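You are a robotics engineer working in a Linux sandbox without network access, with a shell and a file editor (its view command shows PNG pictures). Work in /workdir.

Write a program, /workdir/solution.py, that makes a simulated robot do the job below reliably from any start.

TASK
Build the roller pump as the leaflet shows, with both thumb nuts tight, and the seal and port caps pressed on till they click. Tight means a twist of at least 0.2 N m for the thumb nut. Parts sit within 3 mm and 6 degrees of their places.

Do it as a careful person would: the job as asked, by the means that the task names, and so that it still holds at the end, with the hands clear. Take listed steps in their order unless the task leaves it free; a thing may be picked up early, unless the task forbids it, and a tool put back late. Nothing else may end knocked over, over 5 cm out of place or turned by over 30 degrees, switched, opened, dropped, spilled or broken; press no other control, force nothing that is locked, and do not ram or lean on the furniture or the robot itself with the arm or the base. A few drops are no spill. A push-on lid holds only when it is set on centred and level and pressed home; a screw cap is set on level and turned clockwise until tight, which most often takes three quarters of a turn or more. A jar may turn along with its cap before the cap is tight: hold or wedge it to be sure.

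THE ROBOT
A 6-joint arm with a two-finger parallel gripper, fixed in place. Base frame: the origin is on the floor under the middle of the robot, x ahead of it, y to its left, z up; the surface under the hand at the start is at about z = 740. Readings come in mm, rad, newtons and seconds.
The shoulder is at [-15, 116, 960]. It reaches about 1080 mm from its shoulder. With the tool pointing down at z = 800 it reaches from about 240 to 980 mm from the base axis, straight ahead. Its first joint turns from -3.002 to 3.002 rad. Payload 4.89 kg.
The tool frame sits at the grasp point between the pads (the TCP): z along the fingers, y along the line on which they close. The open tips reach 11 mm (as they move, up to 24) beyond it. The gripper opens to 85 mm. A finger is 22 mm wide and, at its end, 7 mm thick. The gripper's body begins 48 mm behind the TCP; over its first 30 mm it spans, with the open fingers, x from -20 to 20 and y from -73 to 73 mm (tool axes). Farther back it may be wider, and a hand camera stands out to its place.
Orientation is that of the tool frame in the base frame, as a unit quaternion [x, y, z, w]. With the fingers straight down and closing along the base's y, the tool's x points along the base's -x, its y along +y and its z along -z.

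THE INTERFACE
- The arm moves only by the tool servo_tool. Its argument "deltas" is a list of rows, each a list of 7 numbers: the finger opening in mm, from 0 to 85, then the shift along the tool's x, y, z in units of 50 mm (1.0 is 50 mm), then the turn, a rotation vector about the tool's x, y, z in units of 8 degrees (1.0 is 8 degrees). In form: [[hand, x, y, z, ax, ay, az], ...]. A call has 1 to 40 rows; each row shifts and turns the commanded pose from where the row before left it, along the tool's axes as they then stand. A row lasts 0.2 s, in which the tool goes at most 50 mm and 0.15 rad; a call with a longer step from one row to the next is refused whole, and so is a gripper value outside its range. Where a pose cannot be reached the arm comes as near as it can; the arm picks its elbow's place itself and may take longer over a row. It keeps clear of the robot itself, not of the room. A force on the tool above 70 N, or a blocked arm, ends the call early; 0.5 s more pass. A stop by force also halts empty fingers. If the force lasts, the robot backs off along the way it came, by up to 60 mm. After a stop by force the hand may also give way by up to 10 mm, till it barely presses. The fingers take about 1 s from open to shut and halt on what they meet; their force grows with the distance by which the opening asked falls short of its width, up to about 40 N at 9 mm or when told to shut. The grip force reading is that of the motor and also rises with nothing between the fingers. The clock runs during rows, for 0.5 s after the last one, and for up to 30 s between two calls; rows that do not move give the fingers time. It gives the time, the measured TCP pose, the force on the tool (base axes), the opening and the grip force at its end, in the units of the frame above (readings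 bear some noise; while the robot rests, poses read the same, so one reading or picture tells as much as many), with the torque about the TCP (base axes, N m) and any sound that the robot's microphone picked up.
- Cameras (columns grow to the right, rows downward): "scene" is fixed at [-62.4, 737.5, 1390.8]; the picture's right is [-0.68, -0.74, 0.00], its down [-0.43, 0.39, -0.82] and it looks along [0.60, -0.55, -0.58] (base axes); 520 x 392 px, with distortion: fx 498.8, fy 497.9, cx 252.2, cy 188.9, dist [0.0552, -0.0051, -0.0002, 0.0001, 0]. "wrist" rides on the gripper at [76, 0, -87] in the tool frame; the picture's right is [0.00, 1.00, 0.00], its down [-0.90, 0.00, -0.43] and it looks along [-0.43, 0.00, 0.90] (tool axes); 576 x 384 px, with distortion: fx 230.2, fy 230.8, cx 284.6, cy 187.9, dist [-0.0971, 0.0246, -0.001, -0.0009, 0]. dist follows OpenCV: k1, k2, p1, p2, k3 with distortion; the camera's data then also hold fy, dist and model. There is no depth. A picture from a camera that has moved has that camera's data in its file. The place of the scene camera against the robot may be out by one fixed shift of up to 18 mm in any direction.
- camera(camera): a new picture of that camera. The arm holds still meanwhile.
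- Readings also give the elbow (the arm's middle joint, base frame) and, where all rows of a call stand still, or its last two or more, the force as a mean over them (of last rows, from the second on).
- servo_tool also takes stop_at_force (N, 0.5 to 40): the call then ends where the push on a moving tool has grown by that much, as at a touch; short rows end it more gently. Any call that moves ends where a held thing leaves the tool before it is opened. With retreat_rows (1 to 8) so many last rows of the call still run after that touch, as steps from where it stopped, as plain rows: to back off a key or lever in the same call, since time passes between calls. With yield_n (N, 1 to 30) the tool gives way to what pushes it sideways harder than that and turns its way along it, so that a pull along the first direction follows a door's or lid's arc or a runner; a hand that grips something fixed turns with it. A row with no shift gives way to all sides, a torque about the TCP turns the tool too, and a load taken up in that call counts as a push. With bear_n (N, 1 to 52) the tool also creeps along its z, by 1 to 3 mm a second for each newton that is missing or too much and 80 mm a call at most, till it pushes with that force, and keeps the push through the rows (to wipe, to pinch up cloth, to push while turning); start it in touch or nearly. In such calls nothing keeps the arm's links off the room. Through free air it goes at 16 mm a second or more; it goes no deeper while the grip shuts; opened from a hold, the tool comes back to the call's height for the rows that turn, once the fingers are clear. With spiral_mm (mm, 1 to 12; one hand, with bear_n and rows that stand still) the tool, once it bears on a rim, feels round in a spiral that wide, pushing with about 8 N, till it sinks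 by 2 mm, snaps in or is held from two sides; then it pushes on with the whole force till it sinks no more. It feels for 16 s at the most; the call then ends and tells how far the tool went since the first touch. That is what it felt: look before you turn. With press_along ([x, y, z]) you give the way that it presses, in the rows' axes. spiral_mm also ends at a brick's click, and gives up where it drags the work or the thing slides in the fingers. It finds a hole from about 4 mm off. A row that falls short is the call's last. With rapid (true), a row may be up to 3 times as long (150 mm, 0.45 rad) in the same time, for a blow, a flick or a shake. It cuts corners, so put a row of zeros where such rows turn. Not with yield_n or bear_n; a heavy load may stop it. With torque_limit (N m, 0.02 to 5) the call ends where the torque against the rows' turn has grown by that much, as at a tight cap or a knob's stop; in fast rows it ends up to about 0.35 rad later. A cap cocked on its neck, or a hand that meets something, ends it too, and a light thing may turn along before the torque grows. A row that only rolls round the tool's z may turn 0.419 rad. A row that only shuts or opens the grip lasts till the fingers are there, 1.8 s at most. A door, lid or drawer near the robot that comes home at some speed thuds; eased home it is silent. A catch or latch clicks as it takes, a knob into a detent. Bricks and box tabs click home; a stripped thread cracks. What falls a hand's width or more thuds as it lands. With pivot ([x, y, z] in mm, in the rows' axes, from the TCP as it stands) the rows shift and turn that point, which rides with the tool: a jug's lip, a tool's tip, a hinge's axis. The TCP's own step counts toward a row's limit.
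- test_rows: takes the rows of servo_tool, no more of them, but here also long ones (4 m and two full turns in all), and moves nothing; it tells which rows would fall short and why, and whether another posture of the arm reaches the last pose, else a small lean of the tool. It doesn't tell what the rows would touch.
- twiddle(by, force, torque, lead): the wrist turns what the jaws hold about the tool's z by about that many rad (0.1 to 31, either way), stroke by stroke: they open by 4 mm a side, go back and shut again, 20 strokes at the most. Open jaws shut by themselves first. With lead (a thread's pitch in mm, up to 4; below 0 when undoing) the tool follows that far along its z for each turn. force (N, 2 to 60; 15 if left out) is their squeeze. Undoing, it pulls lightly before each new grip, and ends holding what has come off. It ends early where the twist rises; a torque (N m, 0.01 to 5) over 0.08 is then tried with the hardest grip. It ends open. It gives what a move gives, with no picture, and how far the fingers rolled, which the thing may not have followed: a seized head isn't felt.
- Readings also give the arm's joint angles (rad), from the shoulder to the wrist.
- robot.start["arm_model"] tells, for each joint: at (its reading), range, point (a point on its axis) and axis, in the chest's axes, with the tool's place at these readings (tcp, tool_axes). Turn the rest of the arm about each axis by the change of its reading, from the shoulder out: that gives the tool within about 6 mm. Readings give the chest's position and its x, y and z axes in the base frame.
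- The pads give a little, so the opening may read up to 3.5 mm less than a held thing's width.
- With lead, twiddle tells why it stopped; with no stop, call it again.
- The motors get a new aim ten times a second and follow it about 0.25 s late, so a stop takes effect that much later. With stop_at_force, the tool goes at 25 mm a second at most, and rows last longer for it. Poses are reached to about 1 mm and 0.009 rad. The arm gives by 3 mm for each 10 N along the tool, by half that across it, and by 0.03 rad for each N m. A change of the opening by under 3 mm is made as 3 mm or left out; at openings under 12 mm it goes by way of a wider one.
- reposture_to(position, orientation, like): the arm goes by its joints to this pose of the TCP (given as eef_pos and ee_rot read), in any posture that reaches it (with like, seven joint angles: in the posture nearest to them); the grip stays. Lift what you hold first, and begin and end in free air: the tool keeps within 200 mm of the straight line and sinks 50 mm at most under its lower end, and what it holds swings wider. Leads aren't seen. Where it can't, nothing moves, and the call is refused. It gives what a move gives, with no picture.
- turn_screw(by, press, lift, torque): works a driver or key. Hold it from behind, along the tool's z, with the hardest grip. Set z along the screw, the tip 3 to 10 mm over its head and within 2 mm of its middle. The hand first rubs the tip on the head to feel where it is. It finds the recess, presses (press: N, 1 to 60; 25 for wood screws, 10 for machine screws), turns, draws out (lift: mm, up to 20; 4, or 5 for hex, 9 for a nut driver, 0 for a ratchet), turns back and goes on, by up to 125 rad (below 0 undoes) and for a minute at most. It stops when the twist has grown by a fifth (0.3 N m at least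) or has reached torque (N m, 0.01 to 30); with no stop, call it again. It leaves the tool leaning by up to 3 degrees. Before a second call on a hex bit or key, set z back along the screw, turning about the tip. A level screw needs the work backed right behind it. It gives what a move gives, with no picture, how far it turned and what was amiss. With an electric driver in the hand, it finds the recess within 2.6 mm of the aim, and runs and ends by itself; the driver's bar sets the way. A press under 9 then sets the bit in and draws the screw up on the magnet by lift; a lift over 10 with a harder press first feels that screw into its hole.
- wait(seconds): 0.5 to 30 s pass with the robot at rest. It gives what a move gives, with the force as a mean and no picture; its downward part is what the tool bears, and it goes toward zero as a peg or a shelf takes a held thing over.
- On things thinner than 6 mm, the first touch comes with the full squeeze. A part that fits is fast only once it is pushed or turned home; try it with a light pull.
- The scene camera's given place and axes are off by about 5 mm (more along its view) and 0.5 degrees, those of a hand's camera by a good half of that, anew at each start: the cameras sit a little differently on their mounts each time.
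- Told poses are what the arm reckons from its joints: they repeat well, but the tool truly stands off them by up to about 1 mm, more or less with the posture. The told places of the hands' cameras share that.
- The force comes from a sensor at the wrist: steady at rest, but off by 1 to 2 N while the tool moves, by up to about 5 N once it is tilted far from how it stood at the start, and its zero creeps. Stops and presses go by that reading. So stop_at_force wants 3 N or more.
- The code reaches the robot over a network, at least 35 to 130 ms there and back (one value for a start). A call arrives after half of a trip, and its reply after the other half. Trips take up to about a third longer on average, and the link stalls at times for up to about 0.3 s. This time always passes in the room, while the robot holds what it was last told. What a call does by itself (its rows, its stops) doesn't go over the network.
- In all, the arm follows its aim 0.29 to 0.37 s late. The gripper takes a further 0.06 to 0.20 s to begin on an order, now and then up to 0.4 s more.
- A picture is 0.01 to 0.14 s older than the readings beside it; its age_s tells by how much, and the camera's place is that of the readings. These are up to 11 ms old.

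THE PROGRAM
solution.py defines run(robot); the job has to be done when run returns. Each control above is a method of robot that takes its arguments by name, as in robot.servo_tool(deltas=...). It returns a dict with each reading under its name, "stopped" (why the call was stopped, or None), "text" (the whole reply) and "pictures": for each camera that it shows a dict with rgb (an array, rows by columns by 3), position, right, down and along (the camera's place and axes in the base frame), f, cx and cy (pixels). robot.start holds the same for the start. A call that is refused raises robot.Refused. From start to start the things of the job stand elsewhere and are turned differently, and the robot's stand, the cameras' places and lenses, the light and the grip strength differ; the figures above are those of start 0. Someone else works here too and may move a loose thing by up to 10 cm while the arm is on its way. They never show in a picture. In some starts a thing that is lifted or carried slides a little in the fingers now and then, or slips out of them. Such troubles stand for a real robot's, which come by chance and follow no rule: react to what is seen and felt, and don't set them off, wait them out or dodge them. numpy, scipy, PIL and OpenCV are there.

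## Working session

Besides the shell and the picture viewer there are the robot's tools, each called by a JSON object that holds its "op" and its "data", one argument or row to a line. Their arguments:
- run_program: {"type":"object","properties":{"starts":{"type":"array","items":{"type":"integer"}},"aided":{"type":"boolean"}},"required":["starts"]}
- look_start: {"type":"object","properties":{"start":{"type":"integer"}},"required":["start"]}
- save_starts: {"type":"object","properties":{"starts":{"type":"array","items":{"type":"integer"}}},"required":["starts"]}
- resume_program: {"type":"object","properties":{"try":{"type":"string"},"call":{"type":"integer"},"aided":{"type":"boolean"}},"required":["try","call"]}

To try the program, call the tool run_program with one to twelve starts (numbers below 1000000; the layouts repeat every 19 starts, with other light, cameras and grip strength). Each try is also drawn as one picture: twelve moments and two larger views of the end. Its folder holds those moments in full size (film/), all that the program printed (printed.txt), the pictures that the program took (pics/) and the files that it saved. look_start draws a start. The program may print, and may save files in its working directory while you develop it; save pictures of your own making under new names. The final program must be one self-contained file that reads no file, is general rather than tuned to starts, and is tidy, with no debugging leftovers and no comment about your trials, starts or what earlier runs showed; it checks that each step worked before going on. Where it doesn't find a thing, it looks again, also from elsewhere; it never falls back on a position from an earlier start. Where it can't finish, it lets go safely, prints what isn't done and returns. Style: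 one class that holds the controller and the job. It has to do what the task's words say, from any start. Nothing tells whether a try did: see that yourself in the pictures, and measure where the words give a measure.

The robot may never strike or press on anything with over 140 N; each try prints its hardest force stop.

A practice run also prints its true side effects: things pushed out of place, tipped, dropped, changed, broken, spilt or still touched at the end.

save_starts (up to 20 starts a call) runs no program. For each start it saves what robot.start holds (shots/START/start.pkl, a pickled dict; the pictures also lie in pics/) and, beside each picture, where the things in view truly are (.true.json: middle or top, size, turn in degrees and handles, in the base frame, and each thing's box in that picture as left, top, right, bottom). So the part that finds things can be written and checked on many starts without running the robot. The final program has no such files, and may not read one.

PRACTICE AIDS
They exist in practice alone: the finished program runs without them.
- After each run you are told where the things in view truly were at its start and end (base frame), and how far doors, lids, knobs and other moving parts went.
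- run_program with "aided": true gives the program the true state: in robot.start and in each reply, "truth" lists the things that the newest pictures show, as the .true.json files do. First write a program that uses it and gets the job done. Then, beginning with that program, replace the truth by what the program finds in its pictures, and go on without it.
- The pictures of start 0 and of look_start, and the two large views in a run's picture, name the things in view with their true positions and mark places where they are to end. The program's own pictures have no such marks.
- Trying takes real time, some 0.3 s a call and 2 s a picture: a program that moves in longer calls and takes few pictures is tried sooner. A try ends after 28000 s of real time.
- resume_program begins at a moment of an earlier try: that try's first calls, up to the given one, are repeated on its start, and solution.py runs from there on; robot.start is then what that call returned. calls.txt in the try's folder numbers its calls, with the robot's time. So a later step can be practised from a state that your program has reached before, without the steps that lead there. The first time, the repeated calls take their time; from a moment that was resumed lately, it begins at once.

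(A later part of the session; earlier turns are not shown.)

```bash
        ends = np.outer([0, self.held.thing.kind.height], UP)
        if share < 0.5 * share_before:
            raise RuntimeError(f"the {self.held.thing.kind.name} sits askew in the fingers")
        if self.held.thing.kind.fold == 1:
            self.held.offset = now
        elif length(carry(now, ends) - carry(before, ends)).max() > 1.2:
            self.held.offset, self.held.seen = now @ inverse(before) @ self.held.offset, (now, share)

    def let_go(self, spare=7):
        thing, width, self.held = self.held.thing, self.held.width, None
        self.set_hand(min(85, width + spare))
        return thing

    def free_spots(self, shape):
        """Spots on the table, well within reach and clear of everything, the nearest first."""
        spots = self.body.pose[:3, 3] + [(x, y, 0) for x in range(-180, 100, 30) for y in range(-420, 420, 30)]
        room = distance(self.fixed + self.loose, spots, 99) > shape.solids[0, 3] + 35
        spots = spots[room & (np.abs(length((spots - self.shoulder)[:, :2]) - 650) < 150)]
        return spots[np.argsort(length(spots - self.tool[:3, 3]))]

    def set_down(self):
        """Puts the held thing on the table: upright if the grip allows, else lying with its foot inward."""
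        shape, hold = self.held.thing.kind, inverse(self.held.offset)
        axis = hold[:3, 2] if shape.rests != ("upright",) else -UP
        roll = turned(z=-np.arctan2(axis[1], axis[0]))
        for rest, spot in product(shape.rests[:2], self.free_spots(shape)[:12]):
            yaws = np.linspace(0, TURN, 18, False) if rest == "upright" else (1.2, -1.2, 1.9, -1.9)
            poses = [shifted(*spot) @ turned(z=yaw) @ rest_pose(shape, rest) @ roll for yaw in yaws]
            if (poses[0] @ hold)[2, 2] < -0.55:
                best = self.best_pose([(pose @ hold, pose) for pose in poses], self.held.width + 9, 2.5, 45)
                if best:
                    break
        else:
            raise RuntimeError(f"no room to put the {shape.name} down")
        self.travel(shifted(z=15) @ best[0])
        self.feel_along(-25 * UP, 4, 1.5)
        thing = self.let_go(9)
        thing.pose, thing.rest = shifted(*(thing.pose - best[1])[:2, 3]) @ best[1], rest
        self.loose.append(thing)
        self.move(self.aim @ shifted(z=-45))

    def fetch(self, shape, doubtful):
        """Takes a part of the kind in a grip that is fit to put it in, standing it up first if need be."""
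        for _ in range(4):
            thing = self.find(shape, doubtful)
            grip = self.plan_grip(thing)
            if grip is None:
                self.forget(thing)
                raise RuntimeError(f"no room to take the {shape.name}")
            self.pick(thing, *grip)
            if self.held.offset[2, 2] < -0.98:
                return
            self.set_down()
        raise RuntimeError(f"the {shape.name} won't stand upright")

    # ------------------------------------------------------------ putting in

    def push(self, lowest, most):
        """Presses down in small steps, keeping the side load off, till the tips are this low, the force
        is this high or something clicks. Gives whether it clicked and leaves the tool unloaded."""
        start, hold, zero = self.aim, self.tool[:2, 3], np.array(self.reading["force"]) * [1, 1, 0]
        pan = posture(self.shoulder, start).pan
        side, depth, load, clicked = np.zeros(2), 0.0, 0.0, False
        while load < most and self.tip_height() > lowest and not clicked and depth < 60:
            depth += np.clip(0.35 * (most - load), 1, 3)
            goal = shifted(*(side - 0.05 * load * np.array([np.cos(pan), np.sin(pan)])), -depth) @ start
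            wiggle = [shifted(*xy) @ goal for xy in ((1, 0), (0, 1), (-1, 0), (0, -1))] if load > 35 else []
            if not self.follow(wiggle + [goal] * 2):
                self.aim = self.tool.copy()
                return False
            force = self.reading["force"] - zero
            side += 0.5 * (hold - self.tool[:2, 3]) + 0.06 * force[:2]
            load, clicked = force[2], any(word in self.reading["text"] for word in ("snap", "click"))
        self.pressed = self.tip_height()
        self.follow(self.route([self.aim, shifted(z=self.tool[2, 3] + 0.5 - start[2, 3]) @ start], 8))
        return clicked

    def feel_top(self, x, y, height, opening):
        """Feels with the finger tips how high the pump is at this place of the body."""
        at = carry(self.body.pose, [x, y, height])
        poses = [shifted(*at) @ turned(z=yaw) @ DOWN @ shifted(z=-tip_reach(opening) - 3)
                 for yaw in np.linspace(0, TURN, 24, False)]
        best = self.best_pose([(pose, None) for pose in poses], opening, 0.5, things=self.fixed)
        if best is None:
            raise RuntimeError("no room to feel the pump")
        self.travel(shifted(z=14) @ best[0], opening)
        self.settle(shifted(z=14) @ best[0], [0, 0, 24])
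        self.feel_along(-25 * UP, 4, 2)
        return self.tip_height()

    def place_of(self, job):
        """The pose that the part has when it is home."""
        if job.kind is not ROLLER:
            return self.body.pose @ shifted(*job.at, job.foot)
        rotor = next(thing for thing in self.fixed if thing.kind is ROTOR)
        angle = yaw_of(inverse(self.body.pose) @ rotor.pose) + job.at * TURN / 5
        return self.body.pose @ turned(z=angle) @ shifted(14.7 + 0.3 * np.cos(angle), 0, job.foot)

    def insert(self, job):
        """Carries the held part over its place and lowers it in, feeling for the way if it must."""
        def tool_at(height, place):
            return shifted(z=height - job.foot) @ place @ inverse(self.held.offset)

        def foot_height():
            return self.held.thing.pose[2, 3] - self.table

        places = [self.place_of(job) @ turned(z=yaw) for yaw in np.linspace(0, TURN, job.kind.fold or 36, False)]
        best = self.best_pose([(tool_at(job.release, place), place) for place in places],
                              self.held.width + 7, 0.3, things=self.fixed)
        if best is None:
            raise RuntimeError(f"no room to put the {job.kind.name} in with this grip")
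        self.travel(tool_at(job.entry + 14, best[1]))
        view = self.photo()
        self.check_held(view)
        seen = Record(kind=BODY, pose=self.body.pose)
        fit([view], seen, self.fixed[1:] + [self.held.thing], [0.5, 0.5, 0, 0, 0, 0], reaches=(2.5, 1.5))
        place = seen.pose @ inverse(self.body.pose) @ best[1]
        self.move(tool_at(job.entry + 4, place))
        self.settle(tool_at(job.entry + 4, place), self.held.offset[:3, 3])
        for _ in range(3):
            tips_meet = job.kind is ROLLER or job.kind is BUSHING
            self.feel_along(UP * min(-1, job.release - foot_height() - (0 if tips_meet else 3)), 6)
            if foot_height() < job.release + job.leeway:
                return
            before = foot_height()
            self.follow([self.aim] * 5, bear_n=11, spiral_mm=4)
            self.aim = shifted(z=-0.4 * max(0, self.reading["force"][2])) @ self.tool
            self.follow([self.tool] * 2)
            if foot_height() < job.release + job.leeway:
                return
            if foot_height() > before - 1:
                break
        raise RuntimeError(f"the {job.kind.name} won't go in")

    def tighten(self):
        """Runs the held nut down its stud till it is tight."""
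        self.held = None
        for _ in range(6):
            self.read(self.robot.twiddle(by=31, lead=THREAD_PITCH, torque=NUT_TORQUE))
            self.aim, self.hand = self.tool.copy(), self.reading["opening"]
            if "torque asked" in (self.reading["stopped"] or ""):
                return True
        return False

    def check_rollers(self, roller=None):
        """Looks into the cam ring: fits how the rotor is turned, and tells whether the roller is in."""
        rotor = next(thing for thing in self.fixed if thing.kind is ROTOR)
        yaw = yaw_of(self.tool @ DOWN)
        views = self.look_at(carry(rotor.pose, 40 * UP), 200, (yaw, 0, 0.8, -0.8))
        fit(views, rotor, [thing for thing in self.fixed if thing is not rotor], [0.3, 0.3, 0, 0, 0, 0.1])
        return roller is None or judge(views, roller, self.fixed, self.table_colour, 1) > 0.3

    def seat(self, job):
        """Lets go of the part, drives it home and checks that it is."""
        thing = Record(kind=job.kind, pose=self.place_of(job), rest="upright")
        done = True
        if job.kind is NUT:
            done = self.tighten()
        else:
            if job.kind is DOWEL:
                self.push(self.tip_height() - 7, 18)
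            standing = self.let_go().pose[2, 3] - self.table
        self.rise(12)
        if job.probe is None:
            done = self.check_rollers(thing)
        else:
            x, y, height, opening = job.probe
            proud = max(0, standing - job.foot) if job.force else 0
            self.fixed.append(Record(kind=job.kind, pose=shifted(z=proud) @ thing.pose))
            try:
                top = self.feel_top(x, y, height + proud, opening)
                if job.force:
                    clicked = self.push(height - 2 if job.clicks else height + 0.3, job.force)
                    top, done = self.pressed, clicked or not job.clicks
                self.rise(15)
            finally:
                self.fixed.pop()
            done = done and abs(top - height) < 1.5
        if not done:
            self.last_seen[job.kind.name] = thing.pose[:2, 3]
            raise RuntimeError(f"the {job.kind.name} isn't home")
        self.fixed.append(thing)
        if job.kind is ROTOR:
            self.check_rollers()

    def recover(self):
        """After a mishap: gets the hand up and empty."""
        self.aim = self.tool.copy()
        self.rise(max(5, self.table + 150 - self.tool[2, 3]))
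        if self.held:
            self.set_down()

    def build(self):
        self.get_bearings()
        self.survey_table()
        for job in LEAFLET_STEPS:
            self.do(job)
        self.rise(120)

    def do(self, job):
        for attempt in range(ATTEMPTS):
            try:
                if attempt:
                    self.recover()
                self.fetch(job.kind, attempt > 3)
                self.insert(job)
                self.seat(job)
                return
            except RuntimeError as trouble:
                print(f"{trouble}; trying again")
        raise LookupError(f"the {job.kind.name} didn't go in")


def run(robot):
    PumpBuilder(robot).build()
EOF
python3 - <<'EOF'
g=open('/workdir/src/a_geometry.py').read()
g=g.replace('''def distance(things, points):
    """Signed distance from each point to the nearest of the things."""''','''def distance(things, points, within=25):
    """Signed distance from each point to the nearest of the things, as far as it is within so much."""''').replace("thing.kind.reach + 40","thing.kind.reach + within")
open('/workdir/src/a_geometry.py','w').write(g)
EOF
cat > src/d_dev.py <<'EOF'


# ======================= DEV HOOKS (not in the final program) =======================
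import pickle as _pk, base64 as _b64, traceback as _tb, time as _time, sys as _sys
np.set_printoptions(precision=2, suppress=True, linewidth=220)
_KN = {k.name: k for k in (*PARTS, BODY, TRAY, STAND, LEAFLET)}
_KNOWN = ['time','eef_pos','ee_rot','force','moment','opening','gripper_force','joint angles','elbow',"joints allow a turn about the tool's z of",'chest position','chest axes','stopped','mean force']
_LOG = open('dev.log', 'w')
def _log(*a):
    print(f"[{_R.n} {_R.t:.0f}s]", *a, file=_LOG, flush=True)
class _Robot:
    def __init__(s, r, n): s._r = r; s.n = n; s.t = 0; s.start = r.start; s.truth = None
    def __getattr__(s, k):
        f = getattr(s._r, k)
        def g(**kw):
            s.n += 1; r = f(**kw); s.t = r.get('time', s.t)
            if k == 'camera': s.truth = r.get('truth')
            else:
                x = [l for l in r['text'].split('\n') if l.split(':')[0] not in _KNOWN and 'changed by as much' not in l]
                if x: _log('   reply', k, [q for q in kw if q != 'deltas'], x, 'w', r['opening'], 'F', r['force'])
            return r
        return g
def _wrap(name, after):
    f = getattr(PumpBuilder, name)
    def g(self, *a, **k):
        r = f(self, *a, **k); m = after(self, r, *a, **k)
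        if m: _log(name, m)
        return r
    setattr(PumpBuilder, name, g)
def _p(t): return f"{t.kind.name}{'' if getattr(t,'rest','upright')=='upright' else ' '+t.rest} {middle_of(t).round(0)} {getattr(t,'share',0):.2f}"
_VIEWS = []
def _ph(s, v):
    _VIEWS.append(_R.n)
    _pk.dump(dict(told=v.told, pose=v.pose, rgb=v.image.round().clip(0,255).astype(np.uint8), tool=s.tool, opening=s.reading['opening'], truth=_R.truth,
                  held=s.held and (s.held.thing.kind.name, s.held.offset), things=[(t.kind.name, t.pose) for t in s.fixed + s.loose]), open(f'v{_R.n:04d}.pkl', 'wb'))
_wrap('photo', _ph)
_wrap('calibrate', lambda s, r: f"body {s.body.pose[:3,3]} {np.degrees(yaw_of(s.body.pose)):.2f} mount {s.mount[:3,3]} {rotation_of(s.mount)*1000} colour {s.table_colour}")
_wrap('get_bearings', lambda s, r: ' | '.join(_p(t) for t in s.fixed))
_wrap('survey', lambda s, r, spots: f"{len(spots)} spots, {len(s.loose)} loose: " + ' | '.join(_p(t) for t in s.loose if t.share < 0.7 or t.rest != 'upright'))
_wrap('plan_grip', lambda s, r, t: _p(t) + (' NONE' if r is None else f" lean {np.degrees(np.arccos(min(1,-r[0][2,2]))):.0f} roll {posture(s.shoulder,r[0]).roll:.2f} span {posture(s.shoulder,r[0]).span:.0f} open +{r[2]-r[1]} tool in thing {(inverse(t.pose)@r[0])[:3,3]}"))
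_wrap('pick', lambda s, r, t, *a: f"share {t.share:.2f} w {s.held.width} offset {s.held.offset[:3,3]} seen {s.held.seen[0][:3,3]} {s.held.seen[1]:.2f}")
_wrap('see_held', lambda s, r, v: f"d {r[0][:3,3]-s.held.offset[:3,3]} rot {np.degrees(rotation_of(r[0]@inverse(s.held.offset)))} share {r[1]:.2f}")
_wrap('insert', lambda s, r, j: f"foot {s.held.thing.pose[2,3]-s.table:.1f} (release {j.release}) off {(s.held.thing.pose-s.place_of(j))[:2,3]} F {s.reading['force']}")
_wrap('feel_top', lambda s, r, *a: f"{r:.1f} for {a[2]:.1f}")
_wrap('push', lambda s, r, *a: f"click {r} at {s.pressed:.1f} for {a[0]:.1f} peak {_PEAK[0]:.0f} side {_PEAK[1]:.0f}")
_wrap('check_rollers', lambda s, r, t=None: f"{r} rotor {np.degrees(yaw_of(inverse(s.body.pose)@next(x for x in s.fixed if x.kind is ROTOR).pose)):.1f} judged {_LAST[0]:.2f}")
_wrap('set_down', lambda s, r: _p(s.loose[-1]))
_PEAK, _LAST = [0, 0], [0]
_read, _judge, _do = PumpBuilder.read, judge, PumpBuilder.do
def _rd(s, r):
    if r['force'][2] > _PEAK[0]: _PEAK[:] = r['force'][2], length(r['force'][:2])
    return _read(s, r)
PumpBuilder.read = _rd
def judge(*a, **k):
    _LAST[0] = _judge(*a, **k); return _LAST[0]
_print = print
def print(*a, **k):
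    if 'file' not in k: _log('PRINT', *a, f'(last judged {_LAST[0]:.2f})')
    _print(*a, **k)
def _pack(t): return {k: (v.name if k == 'kind' else v) for k, v in vars(t).items()}
def _dodo(s, job):
    i = [j is job for j in LEAFLET_STEPS].index(True); _PEAK[:] = 0, 0
    _log(f'==== step {i} {job.kind.name}')
    _pk.dump(dict(n=_R.n, i=i, aim=s.aim, hand=s.hand, mount=s.mount, table=s.table, table_colour=s.table_colour, shoulder=s.shoulder, last_seen=s.last_seen, reading={k: v for k, v in s.reading.items() if k not in ('pictures', 'truth')},
                  fixed=[_pack(t) for t in s.fixed], loose=[_pack(t) for t in s.loose]), open(f'state{i}.pkl', 'wb'))
    if i in _STOP: raise SystemExit
    return _do(s, job)
PumpBuilder.do = _dodo
_run = run
def run(robot):
    global _R
    st = _pk.loads(_b64.b64decode(_STATE)) if _STATE else None
    _R = _Robot(robot, st['n'] if st else 0)
    try:
        if not st: return _run(_R)
        _R.start = dict(st['reading'], arm_model={'point': [[60, 0, 0]]})
        s = PumpBuilder(_R)
        for k in ('aim', 'hand', 'mount', 'table', 'table_colour', 'shoulder', 'last_seen'): setattr(s, k, st[k])
        s.fixed, s.loose = ([Record(**dict(t, kind=_KN[t['kind']])) for t in st[k]] for k in ('fixed', 'loose'))
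        s.body = s.fixed[0]
        if '_special' in globals(): return _special(s)
        for job in LEAFLET_STEPS[st['i']:]: s.do(job)
    except SystemExit: pass
    except BaseException:
        _log(_tb.format_exc()); _print(_tb.format_exc()[-900:])
    finally: _log('END')
EOF
cat > build.py <<'EOF'
import sys,base64,pickle
src=''.join(open(f'/workdir/src/{n}.py').read() for n in ('a_geometry','b_vision','c_robot'))
a=dict(x.split('=') if '=' in x else (x,1) for x in sys.argv[1:])
if a:
    st=''
    if 'state' in a:
        run,i=a['state'].split(':'); raw=open(f'/workdir/runs/{run}/state{i}.pkl','rb').read(); st=base64.b64encode(raw).decode(); print('resume',run,'call',pickle.loads(raw)['n'])
    src+=open('/workdir/src/d_dev.py').read()+f"\n_STATE={st!r}\n_STOP=[{a.get('stop','')}]\n"
    if 'special' in a: src+=open(a['special']).read()
open('/workdir/solution.py','w').write(src); compile(src,'s','exec')
EOF
python3 build.py dev stop=4
```

```text
(no output)
```

```bash
cd /workdir && ls && wc -l src/*.py && cat build.py
```

```text
build.py
cache
cal0.npy
cam.py
data.py
dev.py
fit.py
lib.py
lookp.py
m1.py
m2.py
m3.py
m4.py
m5.py
p1.py
p2.py
pb.py
pics
runs
sh.py
shots
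show_truth.py
solution.py
src
start0
t1.py
t2.py
t3.py
t4.py
t5.py
t6.py
truth.pkl
v
  295 src/a_geometry.py
  293 src/b_vision.py
  583 src/c_robot.py
   86 src/d_dev.py
 1257 total
import sys,base64,pickle
src=''.join(open(f'/workdir/src/{n}.py').read() for n in ('a_geometry','b_vision','c_robot'))
a=dict(x.split('=') if '=' in x else (x,1) for x in sys.argv[1:])
if a:
    st=''
    if 'state' in a:
        run,i=a['state'].split(':'); raw=open(f'/workdir/runs/{run}/state{i}.pkl','rb').read(); st=base64.b64encode(raw).decode(); print('resume',run,'call',pickle.loads(raw)['n'])
    src+=open('/workdir/src/d_dev.py').read()+f"\n_STATE={st!r}\n_STOP=[{a.get('stop','')}]\n"
    if 'special' in a: src+=open(a['special']).read()
open('/workdir/solution.py','w').write(src); compile(src,'s','exec')
```

```bash
cd /workdir && cat src/a_geometry.py
```

```text
"""Builds the roller pump of the leaflet, guided by the wrist camera and the force sensor.

Lengths are in mm, angles in rad. A pose is a 4 x 4 matrix. A thing is a kind (its shape and
colour) with a pose, whose origin lies in the middle of its foot.
"""
from functools import lru_cache
from itertools import product
from types import SimpleNamespace as Record

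import cv2
import numpy as np
from scipy.spatial.transform import Rotation

TURN = 2 * np.pi
UP = np.array([0.0, 0.0, 1.0])


# ---------------------------------------------------------------- poses

def shifted(x=0.0, y=0.0, z=0.0):
    pose = np.eye(4)
    pose[:3, 3] = x, y, z
    return pose


def turned(x=0.0, y=0.0, z=0.0):
    pose = np.eye(4)
    pose[:3, :3] = cv2.Rodrigues(np.array([x, y, z], float))[0]
    return pose


def inverse(pose):
    return np.linalg.inv(pose)


def carry(pose, points):
    return np.asarray(points) @ pose[:3, :3].T + pose[:3, 3]


def rotation_of(pose):
    return Rotation.from_matrix(pose[:3, :3]).as_rotvec()


def yaw_of(pose):
    return np.arctan2(pose[1, 0], pose[0, 0])


def wrapped(angle, period=TURN):
    return (angle + period / 2) % period - period / 2


def pose_of(reading):
    pose = shifted(*reading["eef_pos"])
    pose[:3, :3] = Rotation.from_quat(reading["ee_rot"]).as_matrix()
    return pose


def length(vectors):
    return np.linalg.norm(vectors, axis=-1)


def apart(first, second):
    """Level distance between two poses."""
    return length(first[:2, 3] - second[:2, 3])


DOWN = turned(y=np.pi)


# ---------------------------------------------------------------- shapes

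def box(long, wide, low, high, x=0.0, y=0.0):
    """A solid: its middle, its half sizes and whether it is round."""
    return [x, y, (low + high) / 2, long / 2, wide / 2, (high - low) / 2, 0]


def rod(radius, low, high, x=0.0, y=0.0):
    return [x, y, (low + high) / 2, radius, radius, (high - low) / 2, 1]


def line(start, end):
    """An edge: rows of a point and the direction of the edge there."""
    start, span = np.array(start, float), np.subtract(end, start)
    count = int(np.clip(length(span) / 2, 3, 30))
    points = start + span * (np.arange(count)[:, None] + 0.5) / count
    return np.hstack([points, np.tile(span / length(span), (count, 1))])


def arc(radius, z, x=0.0, y=0.0, middle=0.0, span=TURN):
    count = int(np.clip(radius * span / 1.6, 5, 48))
    angle = middle + span * ((np.arange(count) + 0.5) / count - 0.5)
    cos, sin = np.cos(angle), np.sin(angle)
    return np.c_[x + radius * cos, y + radius * sin, z + 0 * cos, -sin, cos, 0 * cos]


def oblong(long, wide, z):
    corners = [(x * long / 2, y * wide / 2, z) for x, y in ((1, 1), (-1, 1), (-1, -1), (1, -1))]
    return np.vstack([line(corners[i - 1], corners[i]) for i in range(4)])


def star(z):
    """The outline of the rotor's five pockets and five arms."""
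    fifth = np.vstack([arc(6.3, z, x=14, middle=np.pi, span=np.pi),
                       line((14, 6.3, z), (18.9, 6.3, z)), line((14, -6.3, z), (18.9, -6.3, z)),
                       arc(19.9, z, middle=TURN / 10, span=0.6)])
    turns = [turned(z=TURN * i / 5) for i in range(5)]
    return np.vstack([np.hstack([carry(t, fifth[:, :3]), carry(t, fifth[:, 3:])]) for t in turns])


def solid_distance(solids, points):
    """Signed distance from each point to the nearest of the solids."""
    offset = np.abs(points[:, None] - solids[:, :3])
    beyond = offset - solids[:, 3:6]
    is_round = solids[:, 6] > 0
    beyond[:, is_round, 0] = length(offset[:, is_round, :2]) - solids[is_round, 3]
    beyond[:, is_round, 1] = -np.inf
    return (length(np.maximum(beyond, 0)) + np.minimum(beyond.max(2), 0)).min(1)


def solid_between(solids, points, eye, margin):
    """Whether one of the solids, grown by the margin, lies between each point and the eye."""
    start, ray = points[:, None] - solids[:, :3], (eye - points)[:, None] + 1e-9
    half = solids[:, 3:6] + margin
    near, far = (-half - start) / ray, (half - start) / ray
    enter, leave = np.minimum(near, far).max(2).clip(0), np.maximum(near, far).min(2).clip(None, 1)
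    closest = -(start[..., :2] * ray[..., :2]).sum(2) / (ray[..., :2] ** 2).sum(2)
    closest = np.minimum(np.maximum(closest, enter), leave)
    inside = length(start[..., :2] + closest[..., None] * ray[..., :2]) < half[:, 0]
    return ((enter < leave) & (inside | (solids[:, 6] == 0))).any(1)


def skin(solids, spacing):
    """Points all over the surfaces of the solids."""
    parts = []
    for solid in solids:
        axes = [np.linspace(-1, 1, int(2 * half / spacing) + 2) for half in solid[3:6]]
        cube = np.stack(np.meshgrid(*axes), -1).reshape(-1, 3)
        cube = cube[np.abs(cube).max(1) == 1]
        if solid[6]:
            cube[:, :2] *= (np.abs(cube[:, :2]).max(1) / (length(cube[:, :2]) + 1e-9))[:, None]
        parts.append(solid[:3] + cube * solid[3:6])
    return np.vstack(parts)


def distance(things, points, within=25):
    """Signed distance from each point to the nearest of the things, as far as it is within so much."""
    result = np.full(len(points), 99.0)
    for thing in things:
        near = length(points - thing.pose[:3, 3]) < thing.kind.reach + within
        if near.any():
            local = carry(inverse(thing.pose), points[near])
            result[near] = np.minimum(result[near], solid_distance(thing.kind.solids, local))
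    return result


# ---------------------------------------------------------------- the things of the job

def kind(name, solids, edges=(), face=None, colour=None, fold=0, tops=(), count=1, grip=None,
         rests=("upright",)):
    """face: height of the face by whose edges it is found. fold: order of its symmetry, 0 if it
    is round. tops: (height, length, width) of the faces on which other things can stand.
    grip: its width between the pads and the heights for the finger tips, the best first."""
    solids = np.array(solids, float)
    spots = skin(solids[:1] - [0, 0, 0, 0.5, 0.5, 0.5, 0], max(3.0, solids[0, 3:6].max() / 8))
    return Record(name=name, solids=solids, edges=np.vstack(edges or [np.zeros((0, 6))]), face=face,
                  colour=colour, fold=fold, tops=tops, count=count, grip=grip, rests=rests, spots=spots,
                  height=(solids[:, 2] + solids[:, 5]).max(),
                  reach=length(np.abs(solids[:, :3]) + solids[:, 3:6]).max())


STUDS = ((44, 0), (-44, 0))
DOWELS = ((33, -19), (-33, -19))
PORTS = ((84, 0), (-84, 0))
BODY_TOP, STUD_TOP, PORT_TOP, TRAY_POCKET = 38.0, 96.0, 60.4, 8.0
ROLLS = ("upright", "lying")
TUMBLES = ("upright", "lying", "inverted")


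def plate(name, thick, colour, holes, tips, boss=()):
    edges = [oblong(109.5, 54.3, thick), *holes, *(arc(4.6, thick, *at) for at in STUDS + DOWELS)]
    return kind(name, [box(110, 55, 0, thick), *boss], edges, thick, colour, fold=1,
                tops=[(thick, 110, 55)], grip=(55, tips))


BODY = kind("pump body",
            [box(204, 64, 8, BODY_TOP), box(250, 96, 0, 8),
             *(rod(3.8, BODY_TOP, STUD_TOP, *at) for at in STUDS),
             *(rod(12, BODY_TOP, 45, *at) for at in PORTS),
             *(rod(7, 45, PORT_TOP, *at) for at in PORTS),
             *(rod(7.5, 8, 13, x, y) for x in (-114, 114) for y in (-37, 37))],
            [oblong(203.75, 63.55, BODY_TOP), arc(10.6, BODY_TOP),
             *(arc(4.46, BODY_TOP, *at) for at in DOWELS),
             *(arc(3.06, STUD_TOP, *at) for at in STUDS),
             *(arc(5.85, PORT_TOP, *at) for at in PORTS)],
            BODY_TOP, "blue", fold=1, tops=[(8, 250, 96), (BODY_TOP, 204, 64)])
TRAY = kind("parts board", [box(220, 148, 0, 20)], [oblong(220, 148, 20)], 20, "white", fold=2,
            tops=[(20, 220, 148)])
STAND = kind("plate rest", [box(230, 72, 0, 6), box(192, 40, 6, 14)], [oblong(230, 72, 6)], 6,
             "white", fold=2, tops=[(14, 230, 72), (6, 230, 72)])
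LEAFLET = kind("leaflet", [box(425, 4, 0, 300), box(425, 260, 0, 300, y=134)],
               [line((-212, 0, 0), (212, 0, 0)), *(line((x, 0, 0), (x, 0, 150)) for x in (-212, 212))],
               0, "white", fold=1, rests=("leaning",))
DOWEL = kind("dowel", [rod(4, 0, 50)], [arc(3.3, 50), arc(3.3, 0)], 50, "grey", count=2,
             grip=(8, (33, 37)), rests=ROLLS)
BUSHING = kind("bushing", [rod(10, 0, 14)], [arc(r, z) for r in (9.6, 6.3) for z in (0, 14)], 14,
               "bronze", grip=(20, (6, 8)), rests=ROLLS)
WEAR_PLATE = plate("wear plate", 4, "brass", [arc(6.9, 4)], (-0.5, 1))
CAM_RING = plate("cam ring", 24, "red", [arc(22.7, 24, x=2)], (10, 15))
ROTOR = kind("rotor", [rod(19.9, 16, 40), rod(6, 40, 84), rod(6, 0, 16)],
             [star(40), star(16), arc(5.2, 84), arc(5.2, 0)], 40, "dark", fold=5,
             grip=(12, (62, 68)), rests=ROLLS)
ROLLER = kind("roller", [rod(6, 0, 24)], [arc(5.3, 24), arc(5.3, 0)], 24, "grey", count=5,
              grip=(12, (13, 16)), rests=ROLLS)
COVER = plate("cover", 12, "grey", [arc(7.5, 12), arc(16, 15.3)], (3, 6), [rod(16, 12, 15.5)])
WASHER = kind("washer", [rod(11, 0, 4)], [arc(r, z) for r in (11, 4.4) for z in (0, 4)], 4, "dark",
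              count=2, grip=(22, (-0.5, 1)))
NUT = kind("thumb nut", [rod(13.4, 5, 15), rod(8, 0, 5)],
           [arc(13.3, 15), arc(4.3, 15), arc(13.3, 5), arc(8, 0), arc(4.3, 0)], 15, "brass", count=2,
           grip=(27, (6, 9)), rests=TUMBLES)
SEAL = kind("seal", [rod(12.8, 0, 13)], [arc(r, z) for r in (12.65, 5.8) for z in (0, 12.5)], 12.5,
            "green", grip=(26, (5, 7)), rests=ROLLS)
CAP = kind("port cap", [rod(10, 0, 18)], [arc(9.9, 18), arc(9.9, 0), arc(7.5, 0)], 18, "yellow", count=2,
           grip=(20, (8, 11)), rests=TUMBLES)
PARTS = (CAM_RING, COVER, WEAR_PLATE, ROTOR, NUT, SEAL, CAP, BUSHING, WASHER, DOWEL, ROLLER)


def rest_pose(shape, rest):
    """The pose in which the kind rests on a level face at the origin."""
    if rest == "lying":
        middle = shape.solids[0]
        return shifted(-middle[2], 0, middle[3] * (0.95 if shape.fold else 1)) @ turned(y=TURN / 4)
    if rest == "inverted":
        return shifted(z=shape.height) @ DOWN
    return turned(x=-0.5) if rest == "leaning" else np.eye(4)


# ---------------------------------------------------------------- the hand and the arm

CAMERA_AT, CAMERA_AXIS = np.array([76.0, 0.0, -87.0]), np.array([-0.43, 0.0, 0.90])
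UPPER_ARM, FOREARM, WRIST_SIDE, WRIST_LINK, WRIST_TO_TCP = 425.0, 392.0, 134.0, 100.0, 242.0


def tip_reach(opening):
    """How far the finger tips stand out beyond the TCP."""
    return float(np.interp(opening, [20, 27, 40, 55, 70, 85], [24.4, 24.2, 22.6, 20.2, 16.5, 11.0]))


def hand_solids(opening):
    """Two pads, two finger backs, two linkages, then what lies behind the fingers."""
    tip, half = tip_reach(opening), opening / 2
    layers = ((22, 0, 7, tip - 37, tip), (22, 7, 12, tip - 40, tip - 11), (36, 3, 32, -50, tip - 39))
    fingers = [box(long, outer - inner, low, high, y=side * (half + (inner + outer) / 2))
               for long, inner, outer, low, high in layers for side in (-1, 1)]
    return np.array(fingers + [box(40, 124 + opening / 3.5, -80, -48), rod(44, -190, -80),
                               box(34, 50, -135, -70, x=-54), box(56, 44, -112, -72, x=67)], float)


@lru_cache
def hand_kind(opening):
    solids = hand_solids(opening)
    shape = kind("hand", solids[:7])
    shape.points = np.vstack([skin(solids[:4], 4), skin(solids[4:6], 7), skin(solids[6:], 14)])
    return shape


def posture(shoulder, pose):
    """How the arm stands to reach the pose: its first and last joints, its stretch and its links."""
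    wrist = pose[:3, 3] - WRIST_TO_TCP * pose[:3, 2] - shoulder
    pan = np.arctan2(wrist[1], wrist[0]) - np.arcsin(min(1.0, WRIST_SIDE / length(wrist[:2])))
    side = np.array([-np.sin(pan), np.cos(pan), 0.0])
    link = np.cross(pose[:3, 2], side)
    link /= length(link)
    unrolled = pose.copy()
    unrolled[:3, 0], unrolled[:3, 1] = -link, np.cross(link, pose[:3, 2])
    bend = wrist - WRIST_LINK * link
    end = bend - WRIST_SIDE * side
    span = length(end)
    along = (UPPER_ARM ** 2 - FOREARM ** 2 + span ** 2) / (2 * span)
    across = np.sqrt(max(UPPER_ARM ** 2 - along ** 2, 0.0))
    elbow = (along * end + across * np.cross(end, side)) / span
    roll = np.arctan2(*(pose[:3, 0] @ unrolled[:3, 1::-1]))
    return Record(pan=pan, roll=roll, unrolled=unrolled, span=span,
                  reachable=230 < span < UPPER_ARM + FOREARM - 10 and abs(roll) < 2.95,
                  links=shoulder + np.linspace([wrist, bend, end], [bend, end, elbow], 6).reshape(-1, 3))


def between(shoulder, start, goal, shares):
    """Poses on the straight way from start to goal, on which the last joint turns evenly."""
    first, last = posture(shoulder, start).roll, posture(shoulder, goal).roll
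    poses = []
    for share in shares:
        pose = start + share * (goal - start)
        pose[:3, 2] /= length(pose[:3, 2])
        poses.append(posture(shoulder, pose).unrolled @ turned(z=first + share * (last - first)))
    return poses
```

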